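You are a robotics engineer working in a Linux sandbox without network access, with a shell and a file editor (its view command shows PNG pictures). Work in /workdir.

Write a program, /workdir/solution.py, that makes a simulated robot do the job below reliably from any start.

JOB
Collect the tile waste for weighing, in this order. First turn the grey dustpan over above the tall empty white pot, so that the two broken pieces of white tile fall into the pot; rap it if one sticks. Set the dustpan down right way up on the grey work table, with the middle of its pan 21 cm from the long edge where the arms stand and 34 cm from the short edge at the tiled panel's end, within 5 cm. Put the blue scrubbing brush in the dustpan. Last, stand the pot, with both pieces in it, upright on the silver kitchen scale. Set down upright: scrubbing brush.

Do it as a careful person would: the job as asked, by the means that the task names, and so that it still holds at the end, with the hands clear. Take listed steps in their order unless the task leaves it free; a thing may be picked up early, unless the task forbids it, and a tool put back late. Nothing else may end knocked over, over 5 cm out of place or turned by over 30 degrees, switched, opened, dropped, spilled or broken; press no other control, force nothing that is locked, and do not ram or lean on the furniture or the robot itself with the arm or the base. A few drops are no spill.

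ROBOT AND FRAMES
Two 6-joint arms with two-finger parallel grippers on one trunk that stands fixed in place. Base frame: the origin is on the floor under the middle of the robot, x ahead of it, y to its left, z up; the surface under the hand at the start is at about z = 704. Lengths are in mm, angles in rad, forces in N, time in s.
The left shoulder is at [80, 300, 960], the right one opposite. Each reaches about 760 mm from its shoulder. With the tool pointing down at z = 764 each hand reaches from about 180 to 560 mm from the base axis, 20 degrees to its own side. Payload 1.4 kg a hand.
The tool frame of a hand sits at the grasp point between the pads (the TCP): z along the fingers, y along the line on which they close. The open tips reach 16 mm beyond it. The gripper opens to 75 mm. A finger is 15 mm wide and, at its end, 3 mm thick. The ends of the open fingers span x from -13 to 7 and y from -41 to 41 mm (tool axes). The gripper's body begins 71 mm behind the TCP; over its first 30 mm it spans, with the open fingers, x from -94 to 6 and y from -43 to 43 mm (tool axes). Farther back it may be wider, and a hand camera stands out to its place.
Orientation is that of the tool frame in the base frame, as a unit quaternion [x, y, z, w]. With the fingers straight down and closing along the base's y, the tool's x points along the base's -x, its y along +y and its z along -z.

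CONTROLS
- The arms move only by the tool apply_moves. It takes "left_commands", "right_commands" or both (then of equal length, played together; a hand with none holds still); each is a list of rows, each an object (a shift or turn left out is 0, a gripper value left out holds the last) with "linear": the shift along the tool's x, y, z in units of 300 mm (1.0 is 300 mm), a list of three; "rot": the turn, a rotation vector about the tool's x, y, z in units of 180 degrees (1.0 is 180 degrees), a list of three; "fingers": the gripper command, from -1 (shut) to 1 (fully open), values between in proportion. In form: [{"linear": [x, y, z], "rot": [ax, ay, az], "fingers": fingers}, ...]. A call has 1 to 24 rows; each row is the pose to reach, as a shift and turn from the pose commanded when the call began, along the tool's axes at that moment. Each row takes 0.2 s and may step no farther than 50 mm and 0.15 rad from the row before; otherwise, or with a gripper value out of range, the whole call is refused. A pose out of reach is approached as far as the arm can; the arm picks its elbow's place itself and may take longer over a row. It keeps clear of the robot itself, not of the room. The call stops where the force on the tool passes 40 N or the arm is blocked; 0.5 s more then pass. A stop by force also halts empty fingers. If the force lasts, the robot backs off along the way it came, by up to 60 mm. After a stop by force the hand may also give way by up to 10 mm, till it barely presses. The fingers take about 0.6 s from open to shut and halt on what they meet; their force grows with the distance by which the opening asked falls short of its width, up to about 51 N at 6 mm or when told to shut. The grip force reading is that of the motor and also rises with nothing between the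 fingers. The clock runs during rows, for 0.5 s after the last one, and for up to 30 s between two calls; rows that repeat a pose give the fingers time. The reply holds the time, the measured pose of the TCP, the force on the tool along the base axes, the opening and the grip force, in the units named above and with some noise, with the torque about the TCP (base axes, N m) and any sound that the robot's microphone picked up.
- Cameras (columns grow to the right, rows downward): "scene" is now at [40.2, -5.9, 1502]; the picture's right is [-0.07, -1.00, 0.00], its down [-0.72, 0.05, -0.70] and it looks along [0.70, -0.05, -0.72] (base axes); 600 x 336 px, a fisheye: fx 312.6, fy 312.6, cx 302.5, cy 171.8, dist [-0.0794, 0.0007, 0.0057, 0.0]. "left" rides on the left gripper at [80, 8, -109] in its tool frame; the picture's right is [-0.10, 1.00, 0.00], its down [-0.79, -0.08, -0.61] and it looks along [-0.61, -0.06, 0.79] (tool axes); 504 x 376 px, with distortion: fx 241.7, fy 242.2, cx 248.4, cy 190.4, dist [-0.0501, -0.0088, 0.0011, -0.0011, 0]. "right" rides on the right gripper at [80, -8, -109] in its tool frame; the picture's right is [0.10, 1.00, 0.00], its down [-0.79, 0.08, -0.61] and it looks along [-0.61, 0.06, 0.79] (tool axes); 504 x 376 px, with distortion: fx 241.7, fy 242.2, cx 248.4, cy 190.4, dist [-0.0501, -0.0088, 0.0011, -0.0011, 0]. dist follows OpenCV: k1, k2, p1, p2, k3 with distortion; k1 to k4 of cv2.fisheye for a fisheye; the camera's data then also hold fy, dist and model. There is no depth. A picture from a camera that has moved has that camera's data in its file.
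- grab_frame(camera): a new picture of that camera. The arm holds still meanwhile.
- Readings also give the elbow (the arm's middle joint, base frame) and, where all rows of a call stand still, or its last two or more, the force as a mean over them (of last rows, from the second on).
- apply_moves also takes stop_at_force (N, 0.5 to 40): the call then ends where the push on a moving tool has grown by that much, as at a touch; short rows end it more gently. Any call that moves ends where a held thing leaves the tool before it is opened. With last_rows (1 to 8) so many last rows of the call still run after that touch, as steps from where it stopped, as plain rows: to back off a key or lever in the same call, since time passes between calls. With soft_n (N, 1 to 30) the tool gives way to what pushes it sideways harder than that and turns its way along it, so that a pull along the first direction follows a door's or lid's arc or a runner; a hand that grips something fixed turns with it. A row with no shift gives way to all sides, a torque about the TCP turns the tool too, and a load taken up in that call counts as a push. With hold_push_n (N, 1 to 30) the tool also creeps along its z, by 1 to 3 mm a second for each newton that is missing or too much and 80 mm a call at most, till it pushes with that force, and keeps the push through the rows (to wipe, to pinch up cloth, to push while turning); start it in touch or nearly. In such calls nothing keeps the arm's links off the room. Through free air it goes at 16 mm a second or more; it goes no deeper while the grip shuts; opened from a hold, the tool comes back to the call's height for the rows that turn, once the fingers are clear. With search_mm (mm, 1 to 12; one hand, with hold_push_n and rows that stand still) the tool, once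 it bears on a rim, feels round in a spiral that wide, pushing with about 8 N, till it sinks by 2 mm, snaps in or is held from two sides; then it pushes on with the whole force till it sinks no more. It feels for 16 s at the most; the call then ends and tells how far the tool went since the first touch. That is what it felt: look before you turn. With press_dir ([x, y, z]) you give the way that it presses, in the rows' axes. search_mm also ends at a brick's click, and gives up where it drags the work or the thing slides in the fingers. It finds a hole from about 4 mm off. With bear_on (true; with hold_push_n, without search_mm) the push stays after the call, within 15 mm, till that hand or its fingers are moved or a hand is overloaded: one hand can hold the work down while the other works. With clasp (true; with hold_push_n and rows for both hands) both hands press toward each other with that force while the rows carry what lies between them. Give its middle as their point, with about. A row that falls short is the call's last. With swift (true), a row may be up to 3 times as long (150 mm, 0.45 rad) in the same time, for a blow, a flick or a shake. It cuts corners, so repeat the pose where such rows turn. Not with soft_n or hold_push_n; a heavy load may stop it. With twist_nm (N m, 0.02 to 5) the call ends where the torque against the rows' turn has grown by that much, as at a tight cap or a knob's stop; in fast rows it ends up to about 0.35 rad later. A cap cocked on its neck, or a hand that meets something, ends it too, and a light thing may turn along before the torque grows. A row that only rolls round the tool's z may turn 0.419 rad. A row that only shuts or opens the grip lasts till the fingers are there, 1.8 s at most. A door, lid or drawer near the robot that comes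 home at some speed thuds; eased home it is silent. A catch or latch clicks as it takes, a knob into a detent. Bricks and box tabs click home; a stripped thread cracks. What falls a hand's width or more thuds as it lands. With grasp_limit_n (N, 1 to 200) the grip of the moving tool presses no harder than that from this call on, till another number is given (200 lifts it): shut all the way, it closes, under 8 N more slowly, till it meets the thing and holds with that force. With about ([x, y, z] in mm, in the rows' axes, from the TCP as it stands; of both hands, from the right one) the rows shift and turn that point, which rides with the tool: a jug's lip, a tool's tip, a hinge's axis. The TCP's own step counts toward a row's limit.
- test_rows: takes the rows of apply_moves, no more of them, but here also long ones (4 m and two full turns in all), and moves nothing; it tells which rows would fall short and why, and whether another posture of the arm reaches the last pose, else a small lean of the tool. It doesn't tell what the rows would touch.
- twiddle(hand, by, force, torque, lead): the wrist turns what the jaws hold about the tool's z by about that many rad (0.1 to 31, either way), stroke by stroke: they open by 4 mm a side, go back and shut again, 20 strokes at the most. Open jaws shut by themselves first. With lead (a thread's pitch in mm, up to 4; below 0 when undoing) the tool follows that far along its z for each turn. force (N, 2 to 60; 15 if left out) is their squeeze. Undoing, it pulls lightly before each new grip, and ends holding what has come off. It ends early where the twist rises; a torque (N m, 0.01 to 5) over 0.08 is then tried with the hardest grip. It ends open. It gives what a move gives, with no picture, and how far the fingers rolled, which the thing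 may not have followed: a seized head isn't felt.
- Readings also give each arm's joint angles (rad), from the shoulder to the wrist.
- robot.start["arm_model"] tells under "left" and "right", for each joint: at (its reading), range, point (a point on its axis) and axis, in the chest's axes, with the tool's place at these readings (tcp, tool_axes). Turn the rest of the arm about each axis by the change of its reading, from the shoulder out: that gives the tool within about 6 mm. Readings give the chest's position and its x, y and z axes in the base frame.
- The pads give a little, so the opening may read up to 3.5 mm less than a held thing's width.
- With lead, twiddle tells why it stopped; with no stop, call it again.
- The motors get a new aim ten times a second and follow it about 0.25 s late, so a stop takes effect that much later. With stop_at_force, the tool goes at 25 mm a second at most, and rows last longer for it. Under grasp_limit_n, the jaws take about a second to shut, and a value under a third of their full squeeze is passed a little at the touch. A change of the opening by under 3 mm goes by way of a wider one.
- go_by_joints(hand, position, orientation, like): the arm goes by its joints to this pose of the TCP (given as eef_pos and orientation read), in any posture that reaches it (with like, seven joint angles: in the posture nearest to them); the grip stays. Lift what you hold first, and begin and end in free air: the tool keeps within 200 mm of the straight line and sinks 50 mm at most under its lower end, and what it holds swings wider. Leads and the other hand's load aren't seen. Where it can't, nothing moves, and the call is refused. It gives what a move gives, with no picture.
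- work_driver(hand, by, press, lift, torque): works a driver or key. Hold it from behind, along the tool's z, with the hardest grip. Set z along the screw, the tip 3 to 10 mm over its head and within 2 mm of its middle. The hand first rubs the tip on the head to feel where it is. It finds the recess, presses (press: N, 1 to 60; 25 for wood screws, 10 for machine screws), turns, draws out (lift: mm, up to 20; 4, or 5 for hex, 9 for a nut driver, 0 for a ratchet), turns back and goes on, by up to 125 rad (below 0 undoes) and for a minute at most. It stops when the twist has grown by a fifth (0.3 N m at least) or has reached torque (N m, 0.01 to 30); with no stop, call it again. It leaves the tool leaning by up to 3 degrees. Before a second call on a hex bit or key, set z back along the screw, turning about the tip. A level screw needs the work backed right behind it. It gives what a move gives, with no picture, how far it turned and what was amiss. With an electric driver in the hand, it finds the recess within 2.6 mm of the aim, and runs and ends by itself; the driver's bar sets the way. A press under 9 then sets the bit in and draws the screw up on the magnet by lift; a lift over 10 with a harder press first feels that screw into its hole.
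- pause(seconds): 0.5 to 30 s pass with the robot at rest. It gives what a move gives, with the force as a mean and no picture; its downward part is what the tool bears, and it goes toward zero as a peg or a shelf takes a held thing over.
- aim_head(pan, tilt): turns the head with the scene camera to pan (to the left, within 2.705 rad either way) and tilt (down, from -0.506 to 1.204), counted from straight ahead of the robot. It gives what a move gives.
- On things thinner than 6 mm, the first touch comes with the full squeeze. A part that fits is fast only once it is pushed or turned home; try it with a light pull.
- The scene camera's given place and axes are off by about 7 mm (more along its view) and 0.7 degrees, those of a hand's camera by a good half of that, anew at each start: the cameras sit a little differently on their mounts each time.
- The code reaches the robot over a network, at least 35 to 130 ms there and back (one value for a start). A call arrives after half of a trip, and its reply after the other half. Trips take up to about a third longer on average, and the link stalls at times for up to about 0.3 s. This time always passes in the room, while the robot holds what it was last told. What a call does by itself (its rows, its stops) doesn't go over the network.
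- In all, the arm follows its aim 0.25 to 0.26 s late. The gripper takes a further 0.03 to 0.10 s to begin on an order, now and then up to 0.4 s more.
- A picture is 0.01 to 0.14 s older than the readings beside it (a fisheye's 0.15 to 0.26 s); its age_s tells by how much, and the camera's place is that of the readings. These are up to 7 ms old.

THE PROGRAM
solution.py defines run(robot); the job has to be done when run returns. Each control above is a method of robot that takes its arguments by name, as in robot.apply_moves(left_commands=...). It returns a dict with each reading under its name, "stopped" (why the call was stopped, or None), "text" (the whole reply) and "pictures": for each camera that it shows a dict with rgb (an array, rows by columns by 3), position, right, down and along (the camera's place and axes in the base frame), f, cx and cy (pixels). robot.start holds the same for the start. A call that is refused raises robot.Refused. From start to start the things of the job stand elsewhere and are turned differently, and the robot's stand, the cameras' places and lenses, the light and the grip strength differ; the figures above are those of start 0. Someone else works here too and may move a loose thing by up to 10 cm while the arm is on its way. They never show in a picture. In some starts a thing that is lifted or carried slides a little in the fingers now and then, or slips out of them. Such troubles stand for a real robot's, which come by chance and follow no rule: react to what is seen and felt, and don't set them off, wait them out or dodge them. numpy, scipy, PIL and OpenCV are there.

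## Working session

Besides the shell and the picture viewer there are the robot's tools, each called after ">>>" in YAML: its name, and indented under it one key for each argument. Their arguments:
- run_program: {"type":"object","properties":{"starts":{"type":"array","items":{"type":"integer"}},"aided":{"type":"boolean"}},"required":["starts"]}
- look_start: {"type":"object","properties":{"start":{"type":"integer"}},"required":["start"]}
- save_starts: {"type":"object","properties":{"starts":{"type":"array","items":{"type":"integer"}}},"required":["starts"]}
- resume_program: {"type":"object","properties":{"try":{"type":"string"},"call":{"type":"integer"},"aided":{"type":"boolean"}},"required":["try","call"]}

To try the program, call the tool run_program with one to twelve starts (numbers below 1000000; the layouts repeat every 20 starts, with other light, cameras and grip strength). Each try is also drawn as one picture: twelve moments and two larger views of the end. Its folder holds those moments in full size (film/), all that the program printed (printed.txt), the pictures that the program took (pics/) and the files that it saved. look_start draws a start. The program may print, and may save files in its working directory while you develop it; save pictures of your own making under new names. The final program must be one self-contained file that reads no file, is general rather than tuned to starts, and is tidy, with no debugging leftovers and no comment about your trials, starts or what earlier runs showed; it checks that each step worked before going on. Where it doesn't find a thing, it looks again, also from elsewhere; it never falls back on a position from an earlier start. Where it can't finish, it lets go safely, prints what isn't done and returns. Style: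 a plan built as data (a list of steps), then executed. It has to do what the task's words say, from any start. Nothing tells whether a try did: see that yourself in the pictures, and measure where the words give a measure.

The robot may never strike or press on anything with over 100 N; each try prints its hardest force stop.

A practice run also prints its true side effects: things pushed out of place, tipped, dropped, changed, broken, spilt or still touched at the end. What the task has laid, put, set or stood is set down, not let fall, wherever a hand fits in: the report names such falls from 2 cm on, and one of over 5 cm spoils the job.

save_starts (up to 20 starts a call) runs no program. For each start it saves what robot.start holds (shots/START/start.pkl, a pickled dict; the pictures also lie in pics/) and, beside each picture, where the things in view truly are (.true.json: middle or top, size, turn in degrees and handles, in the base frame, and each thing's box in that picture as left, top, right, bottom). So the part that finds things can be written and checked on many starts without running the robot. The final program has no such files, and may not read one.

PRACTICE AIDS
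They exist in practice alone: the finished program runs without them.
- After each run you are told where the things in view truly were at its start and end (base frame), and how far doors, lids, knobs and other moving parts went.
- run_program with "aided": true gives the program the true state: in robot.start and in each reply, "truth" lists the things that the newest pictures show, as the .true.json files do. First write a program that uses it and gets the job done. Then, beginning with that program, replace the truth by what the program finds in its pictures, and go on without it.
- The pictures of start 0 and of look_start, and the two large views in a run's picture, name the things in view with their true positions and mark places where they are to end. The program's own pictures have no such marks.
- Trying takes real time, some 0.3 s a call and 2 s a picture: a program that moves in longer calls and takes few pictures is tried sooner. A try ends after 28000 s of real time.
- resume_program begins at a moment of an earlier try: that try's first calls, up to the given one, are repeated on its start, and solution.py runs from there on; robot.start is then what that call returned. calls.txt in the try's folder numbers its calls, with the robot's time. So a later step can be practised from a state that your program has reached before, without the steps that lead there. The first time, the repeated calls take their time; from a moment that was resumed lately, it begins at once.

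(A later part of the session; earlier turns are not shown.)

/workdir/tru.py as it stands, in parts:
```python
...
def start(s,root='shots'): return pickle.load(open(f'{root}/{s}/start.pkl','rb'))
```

>>> look_start:
  start: 3

```text
time_s: 0.0
left_eef_pos: [398.1, 301.2, 886.0]
left_orientation: [-0.002, 1.0, -0.005, 0.004]
left_wrist_force: [-0.8, -0.2, 0.3]
left_torque: [-0.01, 0.01, 0.0]
left_gripper_width: 75.1
left_gripper_force: 0.0
left_joint angles: [-0.009, 0.464, 0.0, 1.627, 1.044, 1.56, -0.005]
left_elbow: [199.7, 302.0, 1196.9]
right_eef_pos: [398.8, -299.4, 884.3]
right_orientation: [-0.005, 1.0, -0.003, 0.004]
right_wrist_force: [-0.2, 0.6, -0.8]
right_torque: [0.01, 0.04, -0.01]
right_gripper_width: 74.7
right_gripper_force: 0.0
right_joint angles: [0.005, 0.468, 0.0, 1.627, 1.04, 1.578, -0.005]
right_elbow: [200.5, -295.7, 1196.8]
chest position: [0.0, -0.0, 959.9]
chest axes: [[1.0, 0.0, 0.0], [0.0, 1.0, 0.0], [0.0, 0.0, 1.0]]
head pan, tilt: [0.033, 0.78]
pictures: runs/002_start3/pics/000_scene.png, runs/002_start3/pics/000_right.png, runs/002_start3/pics/000_left.png
```

```bash
cd /workdir; pip list 2>/dev/null | head -40; which gcc g++ cc; cat > kin.py <<'E'
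import numpy as np
from scipy.spatial.transform import Rotation as Rot
class Arm:
    def __init__(s,model,chest=(0,0,960)):
        idx=[0,1,3,4,5,6]
        s.at=np.array(model['at'])[idx]; s.rng=np.array(model['range'])[idx]
        s.pt=np.array(model['point'])[idx]+chest
        ax=np.array(model['axis'])[idx]; s.ax=ax/np.linalg.norm(ax,axis=1)[:,None]
        s.tcp=np.array(model['tcp'])+chest
        s.R0=Rot.from_matrix(np.array(model['tool_axes']).T).as_matrix()
    def chain(s,q):
        R=np.eye(3);t=np.zeros(3);P=[];A=[]
        for i in range(6):
            P.append(R@s.pt[i]+t);A.append(R@s.ax[i])
            a=s.ax[i];th=q[i]-s.at[i]
            K=np.array([[0,-a[2],a[1]],[a[2],0,-a[0]],[-a[1],a[0],0]])
            Ri=np.eye(3)+np.sin(th)*K+(1-np.cos(th))*K@K
            t=t+R@(s.pt[i]-Ri@s.pt[i]);R=R@Ri
        return R@s.tcp+t,R@s.R0,np.array(P),np.array(A)
    def ik(s,p,R,q0=None,it=60):
        q=s.at.copy() if q0 is None else np.array(q0,float)
        for k in range(it):
            pp,RR,P,A=s.chain(q)
            e=np.r_[(p-pp)/200,Rot.from_matrix(R@RR.T).as_rotvec()]
            if np.abs(e).max()<1e-3:break
            J=np.vstack([np.cross(A,pp-P).T/200,A.T])
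            dq=J.T@np.linalg.solve(J@J.T+1e-3*np.eye(6),e)
            dq*=min(1,0.4/np.abs(dq).max())
            q=np.clip(q+dq,s.rng[:,0],s.rng[:,1])
        return q,np.linalg.norm(e[:3])*200,np.linalg.norm(e[3:])
    def margin(s,q): return np.minimum(q-s.rng[:,0],s.rng[:,1]-q)
E
python3 -c "
from kin import *;from tru import *
d=start(0);A=Arm(d['arm_model']['left'])
np.set_printoptions(precision=2,suppress=True)
D=np.diag([-1,1,-1.])
for x,y,z in [(330,200,753),(330,200,900),(420,20,753),(420,20,950),(300,0,950),(300,0,1050)]:
  for pit in [-90,-70,-45,0,20,40,60]:
    R=Rot.from_euler('y',pit,degrees=True).as_matrix()@D
    q,ep,er=A.ik(np.array([x,y,z]),R)
    print((x,y,z),pit,q,round(ep,1),round(er,2))
"
```

```text
(330, 200, 753) -90 [ 0.8   1.57  3.05 -1.54  2.39 -0.04] 257.0 1.55
(330, 200, 753) -70 [ 0.66  1.02  3.05 -1.54  2.19  0.26] 113.6 0.53
(330, 200, 753) -45 [ 0.5   0.37  2.83 -0.79  1.92  0.37] 0.0 0.0
(330, 200, 753) 0 [0.31 0.57 2.09 0.48 1.57 0.31] 0.2 0.0
(330, 200, 753) 20 [0.27 0.85 1.69 0.93 1.48 0.25] 0.0 0.0
(330, 200, 753) 40 [0.24 1.19 1.25 1.39 1.42 0.18] 0.0 0.0
(330, 200, 753) 60 [0.22 1.7  0.35 1.54 1.37 0.12] 98.5 0.5
(330, 200, 900) -90 [ 0.77  0.46  3.05 -1.54  2.34  0.  ] 71.6 0.41
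(330, 200, 900) -70 [ 0.66 -0.43  2.98 -0.55  2.18  0.26] 0.0 0.0
(330, 200, 900) -45 [ 0.5  -0.35  2.58  0.18  1.92  0.37] 0.1 0.0
(330, 200, 900) 0 [0.31 0.26 1.85 1.03 1.57 0.31] 0.0 0.0
(330, 200, 900) 20 [0.27 0.58 1.52 1.39 1.48 0.25] 0.0 0.0
(330, 200, 900) 40 [0.24 0.91 1.14 1.54 1.42 0.18] 57.5 0.24
(330, 200, 900) 60 [0.22 1.2  0.59 1.52 1.37 0.12] 215.1 1.05
(420, 20, 753) -90 [ 0.97  1.21  2.2  -1.54  2.54  0.  ] 53.2 0.31
(420, 20, 753) -70 [ 0.91  0.87  2.23 -0.99  2.4   0.41] 0.0 0.0
(420, 20, 753) -45 [ 0.8   0.71  2.   -0.18  2.1   0.63] 0.1 0.0
(420, 20, 753) 0 [0.61 1.1  1.07 0.98 1.57 0.61] 0.1 0.0
(420, 20, 753) 20 [0.55 1.46 0.43 1.43 1.39 0.52] 26.8 0.22
(420, 20, 753) 40 [0.51 1.67 0.13 1.54 1.25 0.42] 28.9 0.4
(420, 20, 753) 60 [0.48 1.75 0.07 1.54 1.14 0.3 ] 48.1 0.71
(420, 20, 950) -90 [ 0.97  0.41  2.38 -1.21  2.54 -0.  ] 0.0 0.0
(420, 20, 950) -70 [ 0.91  0.22  2.15 -0.26  2.4   0.41] 0.1 0.0
(420, 20, 950) -45 [0.8  0.32 1.7  0.51 2.1  0.63] 0.0 0.0
(420, 20, 950) 0 [0.61 1.   0.43 1.54 1.57 0.61] 75.5 0.36
(420, 20, 950) 20 [0.55 1.25 0.04 1.54 1.39 0.53] 53.6 0.53
(420, 20, 950) 40 [0.51 1.31 0.04 1.54 1.24 0.43] 64.3 0.81
(420, 20, 950) 60 [0.47 1.37 0.04 1.54 1.14 0.32] 79.1 1.1
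(300, 0, 950) -90 [ 1.33  0.33  2.51 -1.27  2.9  -0.  ] 0.0 0.0
(300, 0, 950) -70 [1.25 0.09 2.21 0.13 2.67 0.8 ] 0.0 0.0
(300, 0, 950) -45 [1.1  0.15 1.88 0.68 2.25 0.94] 0.0 0.0
(300, 0, 950) 0 [0.81 0.56 1.22 1.36 1.57 0.81] 0.1 0.0
(300, 0, 950) 20 [0.73 0.88 0.77 1.54 1.34 0.69] 51.2 0.22
(300, 0, 950) 40 [0.67 1.08 0.43 1.53 1.16 0.55] 147.7 0.87
(300, 0, 950) 60 [0.63 1.31 0.21 1.54 1.01 0.4 ] 101.4 0.88
(300, 0, 1050) -90 [ 1.33 -0.    2.36 -0.78  2.9  -0.  ] 0.0 0.0
(300, 0, 1050) -70 [ 1.25 -0.02  1.9   0.54  2.67  0.8 ] 0.0 0.0
(300, 0, 1050) -45 [1.1  0.14 1.49 1.08 2.25 0.94] 0.1 0.0
(300, 0, 1050) 0 [0.81 0.66 0.55 1.54 1.57 0.81] 131.9 0.6
(300, 0, 1050) 20 [0.72 0.77 0.43 1.49 1.34 0.7 ] 139.8 0.87
(300, 0, 1050) 40 [0.65 0.97 0.23 1.54 1.12 0.61] 71.0 0.76
(300, 0, 1050) 60 [0.61 1.07 0.23 1.54 0.96 0.46] 90.2 1.02which: no gcc in (/usr/local/sbin:/usr/local/bin:/usr/sbin:/usr/bin:/sbin:/bin)
which: no g++ in (/usr/local/sbin:/usr/local/bin:/usr/sbin:/usr/bin:/sbin:/bin)
which: no cc in (/usr/local/sbin:/usr/local/bin:/usr/sbin:/usr/bin:/sbin:/bin)
```

View /workdir/runs/002_start3/pics/000_scene.png

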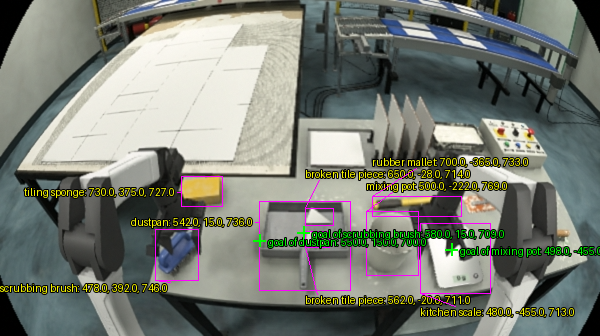

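```bash
cd /workdir; cat > solution.py <<'E'
import numpy as np, pickle
from scipy.spatial.transform import Rotation as Rot
D=np.diag([-1,1,-1.])
def ori(yaw=0,pit=0,roll=0): return Rot.from_euler('ZYX',[yaw,pit,roll],degrees=True).as_matrix()@D
def run(robot):
    st={'r':robot.start}
    log=[]
    def pose(h): return np.array(st['r'][h+'_eef_pos']),Rot.from_quat(st['r'][h+'_orientation']).as_matrix()
    def go(h,p,R,f=1):
        p0,R0=pose(h)
        d=R0.T@(np.array(p)-p0); rv=Rot.from_matrix(R0.T@R).as_rotvec()
        n=int(max(2,np.ceil(np.linalg.norm(d)/30),np.ceil(np.linalg.norm(rv)/0.1)))
        rows=[{'linear':list(d*k/n/300),'rot':list(rv*k/n/np.pi),'fingers':f} for k in range(1,n+1)]
        r=robot.apply_moves(**{h+'_commands':rows}); st['r']=r
        p1,R1=pose(h)
        print(h,'to',p,'err',np.round(p1-p,1),np.round(np.degrees(Rot.from_matrix(R1@R.T).as_rotvec()),1),r['stopped'],r['time_s'],r[h+'_wrist_force'],list(r.get('pictures',{})))
        return r
    def pic(c):
        r=robot.grab_frame(camera=c); log.append({k:v for k,v in r.items()}); return r
    r=robot.aim_head(pan=0,tilt=1.1); print(r['text'], r.keys())
    r=pic('scene'); print(r['text'],r.keys())
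    r=go('left',[330,205,900],ori(0,-30)); print(r['text'])
    pic('left')
    go('left',[330,205,820],ori(0,-20)); pic('left')
    go('left',[450,205,860],ori(0,0)); pic('left')
    go('left',[400,330,860],ori(-60,-20)); pic('left')
    go('left',[342,474,900],ori(20,20)); pic('left')
    go('left',[360,420,850],ori(90,-10)); pic('left')
    go('right',[440,-100,920],ori(50,0)); pic('right')
    go('right',[350,-180,870],ori(50,-35)); pic('right')
    go('right',[330,-265,920],ori(0,0)); pic('right')
    go('left',[300,450,950],ori(45,-30));go('left',[150,600,1000],ori(75,-30))
    go('right',[300,-450,950],ori(-45,-30));go('right',[150,-600,1000],ori(-75,-30))
    pic('scene')
    pickle.dump(log,open('log.pkl','wb'))
E
```

```text
(no output)
```

>>> run_program:
  starts: [0]
  aided: true

```text
start 0: the program ran to its end; ended at 33 s after 25 calls; force stops 0; side effects: none; picture: runs/003_start0/film.png
truly, at the start (base frame, mm): dustpan middle [442.0, 205.0, 736.0], turned 0.0 degrees; mixing pot middle [442.0, -35.0, 769.0], turned -3.0 degrees; broken tile piece middle [550.0, 162.0, 714.0], turned -90.0 degrees; broken tile piece middle [462.0, 170.0, 711.0], turned -90.0 degrees; work table front strip top [380.0, -20.0, 704.0], turned -90.0 degrees; scrubbing brush middle [342.0, 474.0, 746.0], turned -160.0 degrees; dustpan top [480.0, 205.0, 709.0], turned 0.0 degrees; kitchen scale pan top [398.0, -265.0, 722.0], turned -90.0 degrees; kitchen scale middle [380.0, -265.0, 713.0], turned -90.0 degrees; kitchen scale tare button middle [294.0, -320.0, 723.0], slid to -0.0 (shut 0.0, open 2.0); rubber mallet middle [600.0, -175.0, 733.0], turned -87.0 degrees; tiling sponge middle [630.0, 475.0, 727.0]; notched spreader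 middle [600.0, -574.0, 739.0], turned -86.0 degrees; suction lifter middle [380.0, -690.0, 760.0], turned -90.0 degrees
truly, at the end (base frame, mm): dustpan middle [442.0, 205.0, 736.0], turned 0.0 degrees; mixing pot middle [442.0, -35.0, 769.0], turned -3.0 degrees; broken tile piece middle [550.0, 162.0, 714.0], turned -90.0 degrees; broken tile piece middle [462.0, 170.0, 711.0], turned -90.0 degrees; work table front strip top [380.0, -20.0, 704.0], turned -90.0 degrees; scrubbing brush middle [342.0, 474.0, 746.0], turned -160.0 degrees; dustpan top [480.0, 205.0, 709.0], turned 0.0 degrees; kitchen scale pan top [398.0, -265.0, 722.0], turned -90.0 degrees; lifter lever middle [359.0, -690.0, 766.0], turned to 48.0 degrees (shut 48.0, open 0.0); suction lifter middle [380.0, -690.0, 760.0], turned -90.0 degrees
truly, parts that move: kitchen scale tare button slides from 0 (shut) to 2 (open) mm: -0 at the start, -0 to -0 on the way, -0 at the end; lifter lever turns from 48 (shut) to 0 (open) degrees: 48 at the start, 48 to 48 on the way, 48 at the end
s(['stopped', 'text', 'time_s', 'left_eef_pos', 'left_orientation', 'left_wrist_force', 'left_torque', 'left_gripper_width', 'left_gripper_force', 'left_joint angles', 'left_elbow', 'right_eef_pos', 'right_orientation', 'right_wrist_force', 'right_torque', 'right_gripper_width', 'right_gripper_force', 'right_joint angles', 'right_elbow', 'chest position', 'chest axes', 'head pan, tilt', 'truth', 'pictures'])
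taken dict_keys(['stopped', 'text', 'taken', 'truth', 'pictures'])
left to [330, 205, 900] err [-0.4  1.1 -0.1] [0.  0.7 0. ] None 3.1 [4.5, -1.4, 0.7] []
time_s: 3.1
left_eef_pos: [329.6, 206.1, 899.9]
left_orientation: [0.0, 0.967, 0.0, 0.253]
left_wrist_force: [4.5, -1.4, 0.7]
left_torque: [0.0, 0.11, -0.11]
left_gripper_width: 75.1
left_gripper_force: 0.0
left_joint angles: [0.394, -0.173, 0.0, 2.339, 0.497, 1.759, 0.347]
left_elbow: [35.5, 310.0, 1219.0]
right_eef_pos: [393.4, -302.1, 884.1]
right_orientation: [-0.002, 1.0, -0.004, -0.007]
right_wrist_force: [-1.0, 0.1, 0.5]
right_torque: [0.01, -0.02, -0.03]
right_gripper_width: 74.8
right_gripper_force: 0.1
right_joint angles: [-0.002, 0.468, 0.0, 1.632, 1.056, 1.58, -0.005]
right_elbow: [199.8, -304.1, 1195.3]
left joints allow a turn about the tool's z of: [2.618, -1.745]
chest position: [-0.1, 0.0, 960.0]
chest axes: [[1.0, 0.0, 0.0], [0.0, 1.0, 0.0], [0.0, 0.0, 1.0]]
head pan, tilt: [0.0, 1.098]
left to [330, 205, 820] err [ 0.8 -1.5  2.8] [ 0.1 -1.  -0.1] None 4.4 [-4.2, 1.0, 1.1] []
left to [450, 205, 860] err [ 0.2 -0.6 -1.8] [ 0.1 -0.6  0.2] None 6.0 [-8.9, 1.5, -0.4] []
left to [400, 330, 860] err [ 1.4  0.8 -3.5] [0.1 1.4 0.1] None 8.9 [6.5, -0.1, 0.1] []
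left to [342, 474, 900] err [ 0.5 -0.3  2.4] [-0.5 -1.3 -0.8] None 12.7 [-9.5, -6.1, -1.3] []
left to [360, 420, 850] err [-1.7  1.3 -4.7] [-0.3  1.2  0.3] None 16.3 [-1.4, -0.2, -0.5] []
right to [440, -100, 920] err [-0.7 -0.6  3.6] [ 0.1 -0.6 -0.5] None 18.8 [-11.3, -6.7, -2.3] []
right to [350, -180, 870] err [ 2.7  0.7 -2.5] [-0.6  0.8  0.3] None 20.8 [5.4, 3.0, 0.8] []
right to [330, -265, 920] err [-3.1  0.7 -1.1] [ 0.5 -0.5  0.9] None 23.7 [-2.3, 0.2, -0.6] []
left to [300, 450, 950] err [ 0.1 -1.1  2.3] [0.1 0.  0.6] None 26.1 [3.7, 0.8, 2.0] []
left to [150, 600, 1000] err [ 1.2 -0.1 -0.8] [ 0.7 -0.2 -0.2] None 28.3 [-1.0, -5.9, -4.0] []
right to [300, -450, 950] err [-0.9 -1.   0.9] [ 0.2  0.6 -0.3] None 30.9 [2.5, -0.5, -1.2] []
right to [150, -600, 1000] err [-1.6  2.4 -2.4] [-0.5 -0.2 -0.6] None 33.0 [0.7, 4.9, -2.9] []
```

```bash
cd /workdir; ls runs/003_start0 runs/003_start0/pics; head -5 runs/003_start0/calls.txt; python3 -c "
import pickle,cv2,numpy as np
L=pickle.load(open('runs/003_start0/log.pkl','rb'))
ims=[list(r['pictures'].values())[0]['rgb'][:,:,::-1] for r in L]
print([i.shape for i in ims]); print(L[1]['taken'])
h=[cv2.resize(i[::-1,::-1],None,fx=1.8,fy=1.8,interpolation=cv2.INTER_CUBIC) for i in ims[1:10]]
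cv2.imwrite('pics/a.png',np.vstack([np.hstack(h[0:2]),np.hstack(h[2:4])]))
cv2.imwrite('pics/b.png',np.vstack([np.hstack(h[4:6]),np.hstack(h[6:8])]))
cv2.imwrite('pics/c.png',cv2.resize(ims[-1],None,fx=3,fy=3,interpolation=cv2.INTER_CUBIC))
"
```

```text
runs/003_start0:
calls.txt
film
film.png
log.pkl
pics
printed.txt
solution.py

runs/003_start0/pics:
000_left.json
000_left.png
000_right.json
000_right.png
000_scene.json
000_scene.png
002_scene.json
002_scene.png
004_left.json
004_left.png
006_left.json
006_left.png
008_left.json
008_left.png
011_left.json
011_left.png
013_left.json
013_left.png
016_left.json
016_left.png
018_right.json
018_right.png
020_right.json
020_right.png
023_right.json
023_right.png
029_scene.json
029_scene.png
1 1.3 s aim_head
2 1.3 s grab_frame
3 3.1 s apply_moves
4 3.2 s grab_frame
5 4.4 s apply_moves
[(336, 600, 3), (376, 504, 3), (376, 504, 3), (376, 504, 3), (376, 504, 3), (376, 504, 3), (376, 504, 3), (376, 504, 3), (376, 504, 3), (376, 504, 3), (336, 600, 3)]
```

View /workdir/pics/a.png

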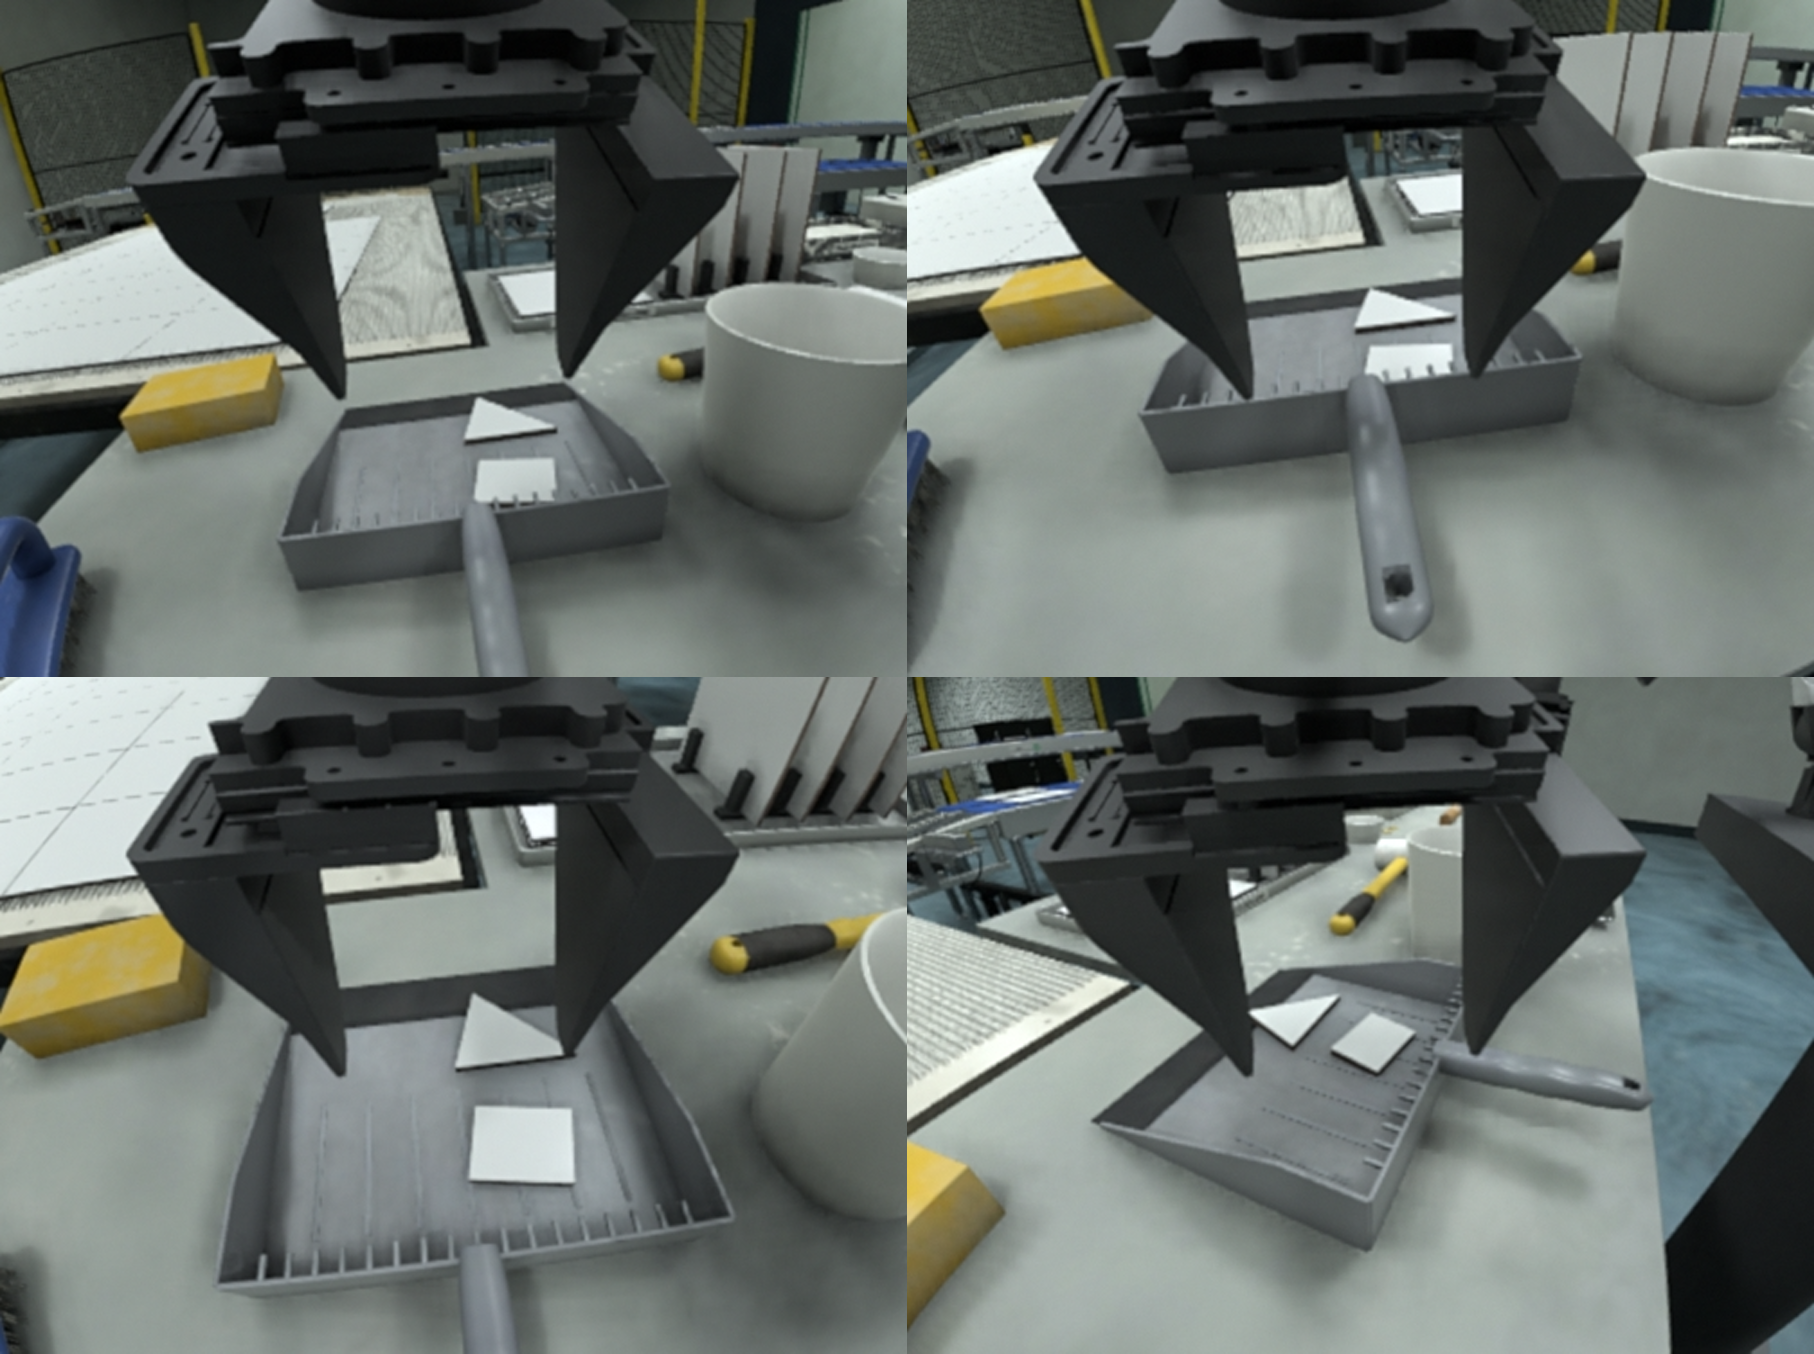

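View /workdir/pics/b.png

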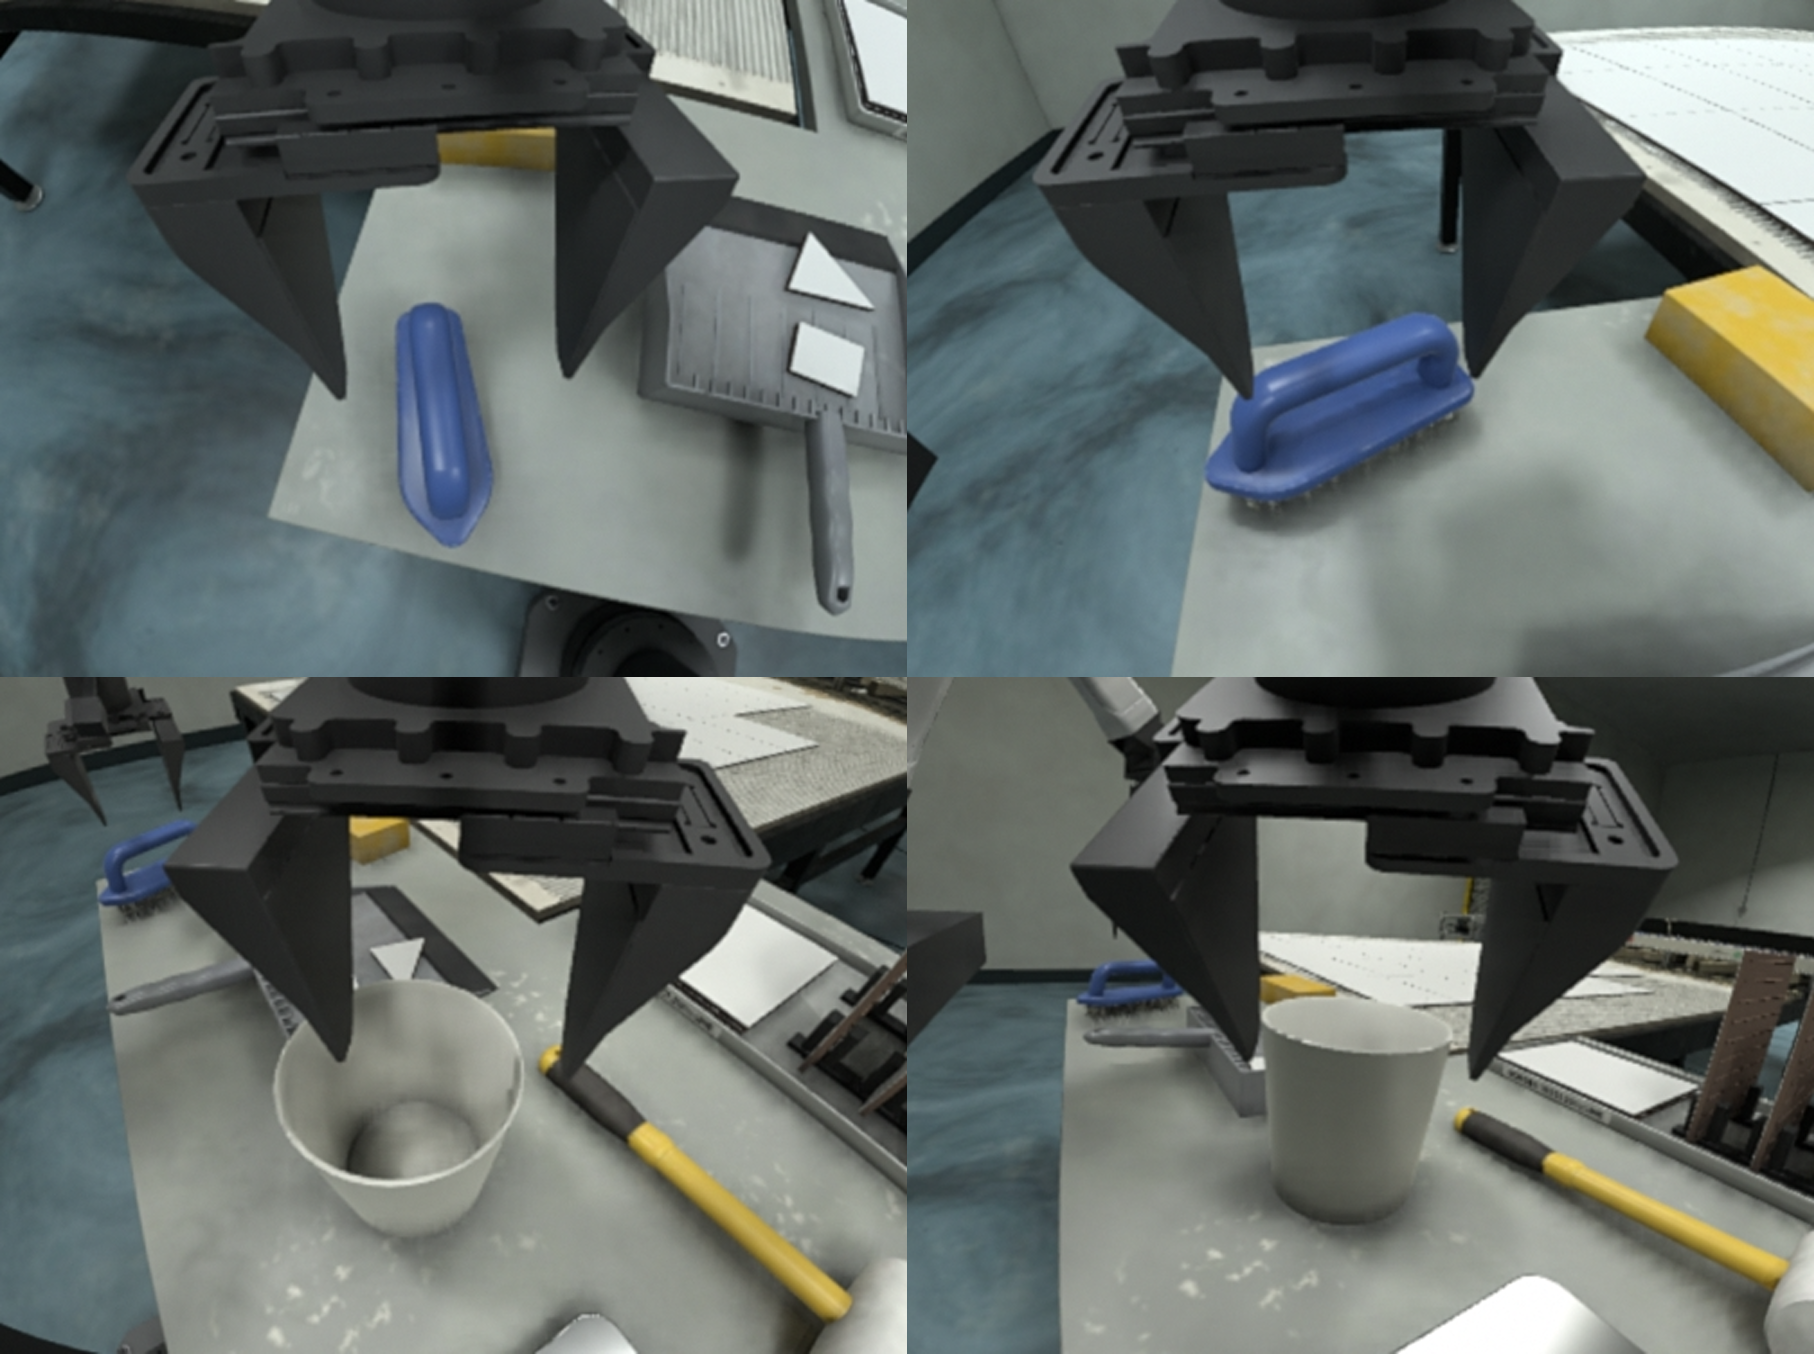

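View /workdir/pics/c.png

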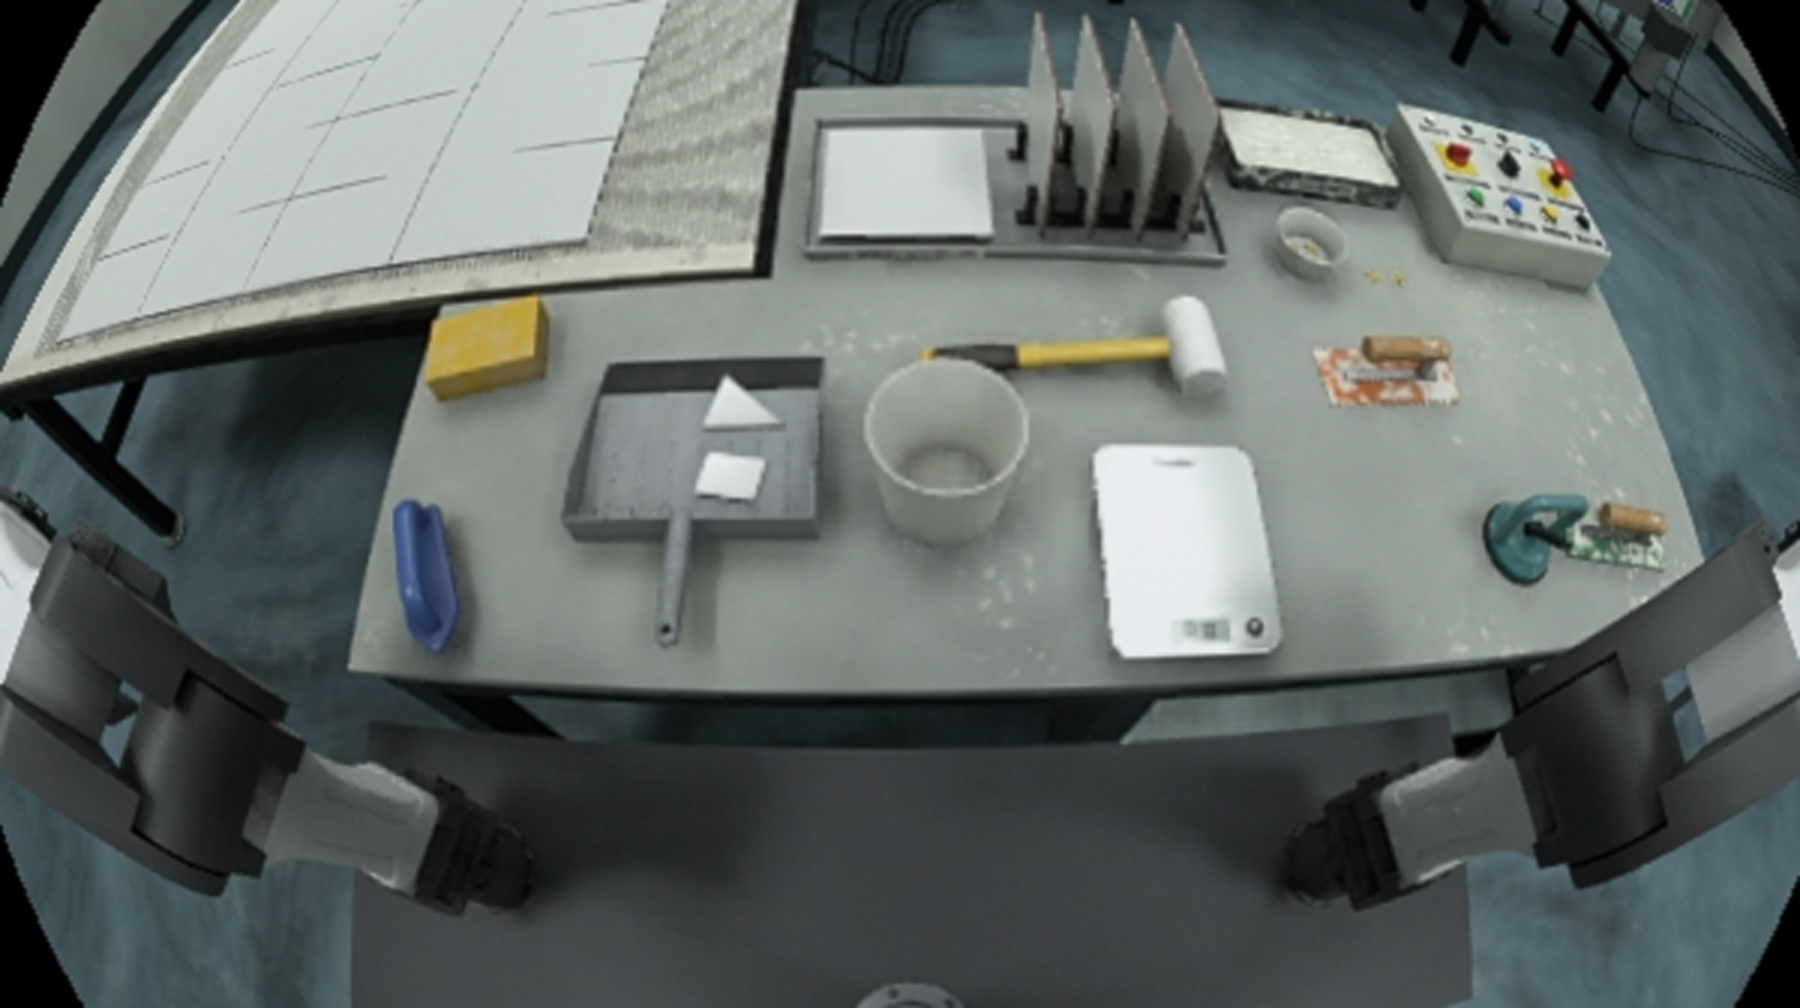

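```bash
cd /workdir; cat > cam.py <<'E'
import numpy as np, cv2
from scipy.spatial.transform import Rotation as Rot
class Cam:
    def __init__(s,p):
        s.rgb=p['rgb']; s.pos=np.array(p['position'],float)
        s.R=Rot.from_matrix(np.array([p['right'],p['down'],p['along']]).T).as_matrix()
        s.f=np.array([p['f'],p.get('fy',p['f'])]); s.c=np.array([p['cx'],p['cy']]); s.d=np.array(p['dist'],float); s.fish=p['model']=='fisheye'
    def project(s,P,pos=None,R=None):
        q=(np.asarray(P,float)-(s.pos if pos is None else pos))@(s.R if R is None else R)
        x,y,z=q[...,0],q[...,1],q[...,2]; k=s.d
        if s.fish:
            r=np.hypot(x,y)+1e-9; t=np.arctan2(r,z); t2=t*t
            g=t*(1+t2*(k[0]+t2*(k[1]+t2*(k[2]+t2*k[3]))))/r
            u,v=x*g,y*g
        else:
            z=np.maximum(z,1e-3); x=x/z;y=y/z; r2=np.minimum(x*x+y*y,3.0)
            g=1+r2*(k[0]+r2*(k[1]+r2*k[4]))
            u=x*g+2*k[2]*x*y+k[3]*(r2+2*x*x); v=y*g+k[2]*(r2+2*y*y)+2*k[3]*x*y
        return np.stack([u,v],-1)*s.f+s.c
    def ray(s,uv):
        uv=np.asarray(uv,float); K=np.array([[s.f[0],0,s.c[0]],[0,s.f[1],s.c[1]],[0,0,1]])
        a=uv.reshape(-1,1,2)
        n=(cv2.fisheye.undistortPoints(a,K,s.d) if s.fish else cv2.undistortPoints(a,K,s.d)).reshape(-1,2)
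        d=np.c_[n,np.ones(len(n))]@s.R.T
        return (d/np.linalg.norm(d,axis=1)[:,None]).reshape(uv.shape[:-1]+(3,))
    def at_z(s,uv,z):
        d=s.ray(uv); return s.pos+d*((z-s.pos[2])/d[...,2])[...,None]
E
cat > ba1.py <<'E'
import pickle; from cam import *
from scipy.optimize import least_squares
np.set_printoptions(precision=1,suppress=True)
L=pickle.load(open('runs/003_start0/log.pkl','rb'))
C=[Cam(list(r['pictures'].values())[0]) for r in L]
def h(X,Y): return (503-((X%907+.5)/1.8-.5),375-((Y%677+.5)/1.8-.5))
def sc(X,Y): return ((X+.5)/3-.5,(Y+.5)/3-.5)
obs={1:dict(BLt=h(279,540),BRt=h(668,487),BLb=h(298,589),BRb=h(661,538),lipL=h(344,410),lipR=h(573,383),kneeR=h(638,439),kneeL=h(302,478),t1=h(476,398),t2=h(465,440),t3=h(556,428),q1=h(479,460),q2=h(554,459),hroot=h(478,505)),
2:dict(BLt=h(1140,413),BRt=h(1581,357),BLb=h(1171,471),BRb=h(1568,420),tip=h(1404,640),hole=h(1398,583),kneeR=h(1542,313),kneeL=h(1165,358),t1=h(1371,290),t2=h(1354,329),t3=h(1455,315),q1=h(1370,346),q2=h(1451,344),hroot=h(1364,376)),
3:dict(BLt=h(218,1285),BRt=h(733,1218),kneeR=h(693,1118),t1=h(472,994),t2=h(456,1067),q1=h(476,1106),q2=h(571,1108),q3=h(575,1184),q4=h(470,1179),hroot=h(479,1246)),
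4:dict(BLt=h(1370,1200),BLb=h(1370,1250),lipL=h(1092,1122),lipR=h(1279,970),kneeL=h(1258,1153),kneeR=h(1412,960),tip=h(1651,1100),hole=h(1632,1084),t2=h(1293,1044),t3=h(1339,994),q1=h(1331,1052),q2=h(1379,1013),q3=h(1415,1030),q4=h(1378,1070)),
5:dict(BLt=h(643,392),tip=h(838,614),hole=h(843,594),t1=h(810,232),t2=h(789,289),t3=h(874,308),q1=h(800,321),q2=h(865,346),q3=h(855,396),q4=h(789,369),hroot=h(824,420),corner=h(269,516),btip=h(452,547)),
6:dict(btip=h(1207,468)),
10:dict(BLt=sc(563,517),BRt=sc(820,520),BLb=sc(574,539),BRb=sc(817,538),lipL=sc(609,364),lipR=sc(824,358),tip=sc(666,648),hole=sc(667,628),t1=sc(726,374),t2=sc(703,428),t3=sc(785,423),corner=sc(349,668),btip=sc(435,654))}
del obs[6]
names=sorted({k for o in obs.values() for k in o}); cams=list(obs)
P0=np.array([next(C[c].at_z(np.array(obs[c][n]),730) for c in cams if n in obs[c]) for n in names])
def res(x):
    P=dict(zip(names,x[:P0.size].reshape(-1,3))); cp=x[P0.size:].reshape(-1,6); r=[]
    for c,d in zip(cams,cp):
        R=Rot.from_rotvec(np.radians(d[3:])).as_matrix()@C[c].R
        for n,uv in obs[c].items(): r+=list(C[c].project(P[n],C[c].pos+d[:3],R)-uv)
        r+=list(d[:3]/10)+list(d[3:]/(3 if c<10 else .7))
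    r+=[P['tip'][0]-270.5,P['lipL'][0]-613.5,P['lipR'][0]-613.5,P['BLt'][1]-327,P['BRt'][1]-83,P['BLb'][2]-704,P['BRb'][2]-704,P['lipL'][2]-705.5,P['lipR'][2]-705.5,P['corner'][2]-704]
    return np.array(r)
s=least_squares(res,np.r_[P0.ravel(),np.zeros(6*len(cams))],loss='soft_l1')
print('rms',np.sqrt(np.mean(s.fun**2)))
for n,p in zip(names,s.x[:P0.size].reshape(-1,3)): print(n,p,p-[480,205,704])
print(s.x[P0.size:].reshape(-1,6))
E
python3 ba1.py
```

```text
rms 1.2501775106823614
BLb [399.2 326.4 704. ] [-80.8 121.4   0. ]
BLt [398.9 326.9 749.5] [-81.1 121.9  45.5]
BRb [400.7  83.1 704.1] [ -79.3 -121.9    0.1]
BRt [400.2  83.1 750.3] [ -79.8 -121.9   46.3]
btip [265.2 449.7 732.1] [-214.8  244.7   28.1]
corner [252.9 582.8 703.9] [-227.1  377.8   -0.1]
hole [284.3 204.4 762.4] [-195.7   -0.6   58.4]
hroot [403.6 205.  753.2] [-76.4   0.   49.2]
kneeL [460.6 329.4 746.4] [-19.4 124.4  42.4]
kneeR [452.7  80.8 749.9] [ -27.3 -124.2   45.9]
lipL [613.1 327.7 705.3] [133.1 122.7   1.3]
lipR [613.6  81.7 705.6] [ 133.6 -123.3    1.6]
q1 [490.1 195.3 717. ] [10.1 -9.7 13. ]
q2 [479.8 135.4 717.7] [ -0.2 -69.6  13.7]
q3 [435.  145.3 716.1] [-45.  -59.7  12.1]
q4 [445.3 204.7 715.9] [-34.7  -0.3  11.9]
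t1 [577.5 186.  723.8] [ 97.5 -19.   19.8]
t2 [519.2 204.8 717.8] [39.2 -0.2 13.8]
t3 [519.8 121.5 718.5] [ 39.8 -83.5  14.5]
tip [271.  205.  755.6] [-209.    -0.    51.6]
[[-5.4  2.  -0.8  2.2 -0.3  0.2]
 [-5.4 -1.2 -1.8  2.6 -1.  -0.1]
 [ 0.3 -1.1  7.4  1.8  0.4 -0.7]
 [-0.6  5.4  3.5 -0.   0.9 -0.9]
 [ 3.9 -7.  13.1  1.1  0.3 -1.9]
 [-4.6 -1.7 11.7  0.2 -0.3 -0.2]]
```

```bash
cd /workdir; cat > ik2.py <<'E'
import numpy as np
from scipy.spatial.transform import Rotation as Rot
D=np.diag([-1,1,-1.])
def rot(yaw=0,pit=0,roll=0):
    a=np.stack(np.broadcast_arrays(yaw,pit,roll),-1).astype(float)
    return Rot.from_euler('ZYX',a.reshape(-1,3),degrees=True).as_matrix().reshape(a.shape[:-1]+(3,3))
def ik(side,p,R):
    W=p+R@np.array([-43.5,0,-166.6])-np.array([60,300*side,960.])
    yaw=np.arctan2(W[...,1],W[...,0]); c,s=np.cos(yaw),np.sin(yaw); o=0*c
    e=np.stack([c,s,o],-1); n=np.stack([-s,c,o],-1); up=np.array([0,0,1.])
    z=R[...,2]; b=np.arcsin(np.clip((z*n).sum(-1),-1,1)); a=np.arctan2((z*e).sum(-1),z[...,2])%(2*np.pi)
    r=np.hypot(W[...,0],W[...,1])-20-74*np.sin(a); h=W[...,2]-74*np.cos(a)
    ce=(r*r+h*h-264**2-252.2**2)/(2*264*252.2); el=np.arccos(np.clip(ce,-1,1))
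    q2=np.arctan2(r,h)-np.arctan2(252.2*np.sin(el),264+252.2*np.cos(el)); q3=el+0.24; q4=a-q2-q3
    x0=e*np.cos(a)[...,None]-up*np.sin(a)[...,None]
    q6=np.arctan2((np.cross(x0,R[...,0])*z).sum(-1),(x0*R[...,0]).sum(-1))
    q=np.stack([yaw,q2,q3,q4,b,q6],-1)
    lo=np.array([-2.58,-1.536,0.24,-1.536,-1.536,-2.059]);hi=np.array([2.58,2.059,3.054,1.536,1.536,2.059])
    m=np.minimum(q-lo,hi-q).min(-1)
    return q,np.where(ce>1,1-ce,m)
E
python3 -c "
from ik2 import *
np.set_printoptions(precision=2,suppress=True,linewidth=200)
print(ik(1,np.array([329.6,206.1,899.9]),Rot.from_quat([0,0.967,0,0.253]).as_matrix()))
G=np.array([-105,0,47.])
for pot in [(442,-35),(526,-195),(448,-222)]:
 for al in [-35,-15]:
  print('pot',pot,'alpha',al,' rows pitch, cols roll; best yaw / margin')
  rolls=[-120,-90,-60,-30,0,20,40,60,90,120,150,180]
  print('    ',''.join('%12d'%r for r in rolls))
  for th in [0,20,40,50,60,80]:
    line=''
    for ph in rolls:
      ys=np.arange(-180,180,5); Rp=rot(ys,th,ph)
      P=np.array([133,-35,0]) if ph==0 else np.array([133,-100*np.sign(ph),0])
      p=np.array([*pot,850])+Rp@(G-P)
      q,m=ik(1,p,Rp@rot(0,al,0)@D)
      ok=ys[m>0.08]
      line+='%12s'%('-' if not len(ok) else '%d..%d'%(ok.min(),ok.max()))
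    print('%4d'%th,line)
"
```

```text
(array([-0.39, -0.17,  2.34,  0.5 ,  0.19, -0.35]), array(0.71))
pot (442, -35) alpha -35  rows pitch, cols roll; best yaw / margin
             -120         -90         -60         -30           0          20          40          60          90         120         150         180
   0            -      35..50     -55..35     -80..30    -100..25     -110..5   -115..-15   -115..-30  -135..-115           -           -           -
  20            -     -40..15     -45..25     -60..35     -85..15   -100..-10   -115..-30   -110..-35   -100..-45           -           -           -
  40            -      -40..0     -30..25           -           -           -   -120..-70   -105..-55    -80..-45           -           -           -
  50      -50..60     -35..-5     -15..20           -           -           -  -120..-110   -105..-70    -80..-50    -45..-35           -           -
  60      -50..65     -25..-5       5..25           -           -           -           -   -105..-85    -80..-55    -50..-35   -120..-15           -
  80      -35..75     -5..105      25..25    170..170      80..80      95..95    120..120    140..140    -80..-75   -160..-45   -130..-20    -105..10
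pot (442, -35) alpha -15  rows pitch, cols roll; best yaw / margin
             -120         -90         -60         -30           0          20          40          60          90         120         150         180
   0            -      40..80     -45..50     -70..40    -100..30     -115..5   -125..-25   -130..-40  -160..-125           -           -           -
  20            -     -20..40     -30..35     -35..45     -50..10   -105..-50   -125..-50   -120..-50   -120..-65           -           -           -
  40            -     -25..-5     -15..25           -           -           -   -125..-85   -110..-70    -75..-60           -           -           -
  50            -    -25..-10      -5..25           -           -           -  -120..-105   -105..-80    -75..-60           -           -           -
  60            -    -20..-10       5..20           -      70..70           -  -120..-115   -105..-85    -75..-60           -           -           -
  80      -40..80    -10..110     20..145    175..175    -160..75      90..95    115..115   -100..135    -70..165   -160..-40           -           -
pot (526, -195) alpha -35  rows pitch, cols roll; best yaw / margin
             -120         -90         -60         -30           0          20          40          60          90         120         150         180
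   0            -     -45..50     -60..30      -75..5      -85..5    -90..-10   -110..-25   -125..-35   -140..-50           -           -           -
  20            -     -50..20     -45..30    -40..-25    -50..-30           -    -90..-50   -120..-45   -110..-45           -           -           -
  40            -    -35..-10           -           -           -           -           -           -    -85..-55           -           -           -
  50     -50..-50    -25..-10           -           -           -           -           -           -    -80..-70    -40..-40           -           -
  60            -           -           -           -           -           -           -           -           -           -           -           -
  80            -           -           -           -           -           -           -           -           -           -           -           -
pot (526, -195) alpha -15  rows pitch, cols roll; best yaw / margin
             -120         -90         -60         -30           0          20          40          60          90         120         150         180
   0            -     -30..55     -45..40      -60..0     -75..-5    -80..-20   -110..-40   -130..-45   -150..-65           -           -           -
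  20            -     -35..40     -30..35           -           -           -           -   -130..-65   -135..-60  -150..-150           -           -
  40       55..60    -30..-15      15..20           -           -           -           -  -115..-105    -80..-65  -155..-145           -           -
  50            -    -25..-20           -           -           -           -           -           -    -75..-70  -160..-160           -           -
  60            -           -           -           -           -           -           -           -           -           -           -           -
  80            -           -           -           -           -           -           -           -           -           -           -           -
pot (448, -222) alpha -35  rows pitch, cols roll; best yaw / margin
             -120         -90         -60         -30           0          20          40          60          90         120         150         180
   0            -     -50..45     -70..30      -85..5      -95..0   -100..-10   -120..-30   -135..-40   -155..-55           -           -           -
  20            -     -55..10     -55..20    -60..-15    -70..-20    -75..-45   -105..-50   -125..-50   -115..-50           -           -           -
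  40            -    -45..-15     -15..10           -           -           -           -   -120..-90    -90..-60    -45..-45           -           -
  50     -60..-55    -35..-20           -           -           -           -           -           -    -90..-70    -50..-45           -           -
  60            -    -20..-20           -           -           -           -           -           -    -85..-85    -55..-55           -           -
  80            -           -           -           -           -           -           -           -           -           -           -  -115..-115
pot (448, -222) alpha -15  rows pitch, cols roll; best yaw / margin
             -120         -90         -60         -30           0          20          40          60          90         120         150         180
   0            -     -35..55     -55..35      -70..0     -90..-5    -95..-25   -120..-40   -145..-50   -160..-70           -           -           -
  20            -     -40..35     -40..30           -           -           -   -100..-85   -135..-70   -140..-70           -           -           -
  40       45..50    -40..-20      -5..15           -           -           -           -  -120..-100    -85..-70  -165..-155           -           -
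  50       60..60    -30..-25      10..10           -           -           -           -           -    -80..-75  -165..-165           -           -
  60            -    -25..-25           -           -           -           -           -           -           -           -           -           -
  80            -           -           -           -           -           -           -           -           -           -           -           -
```

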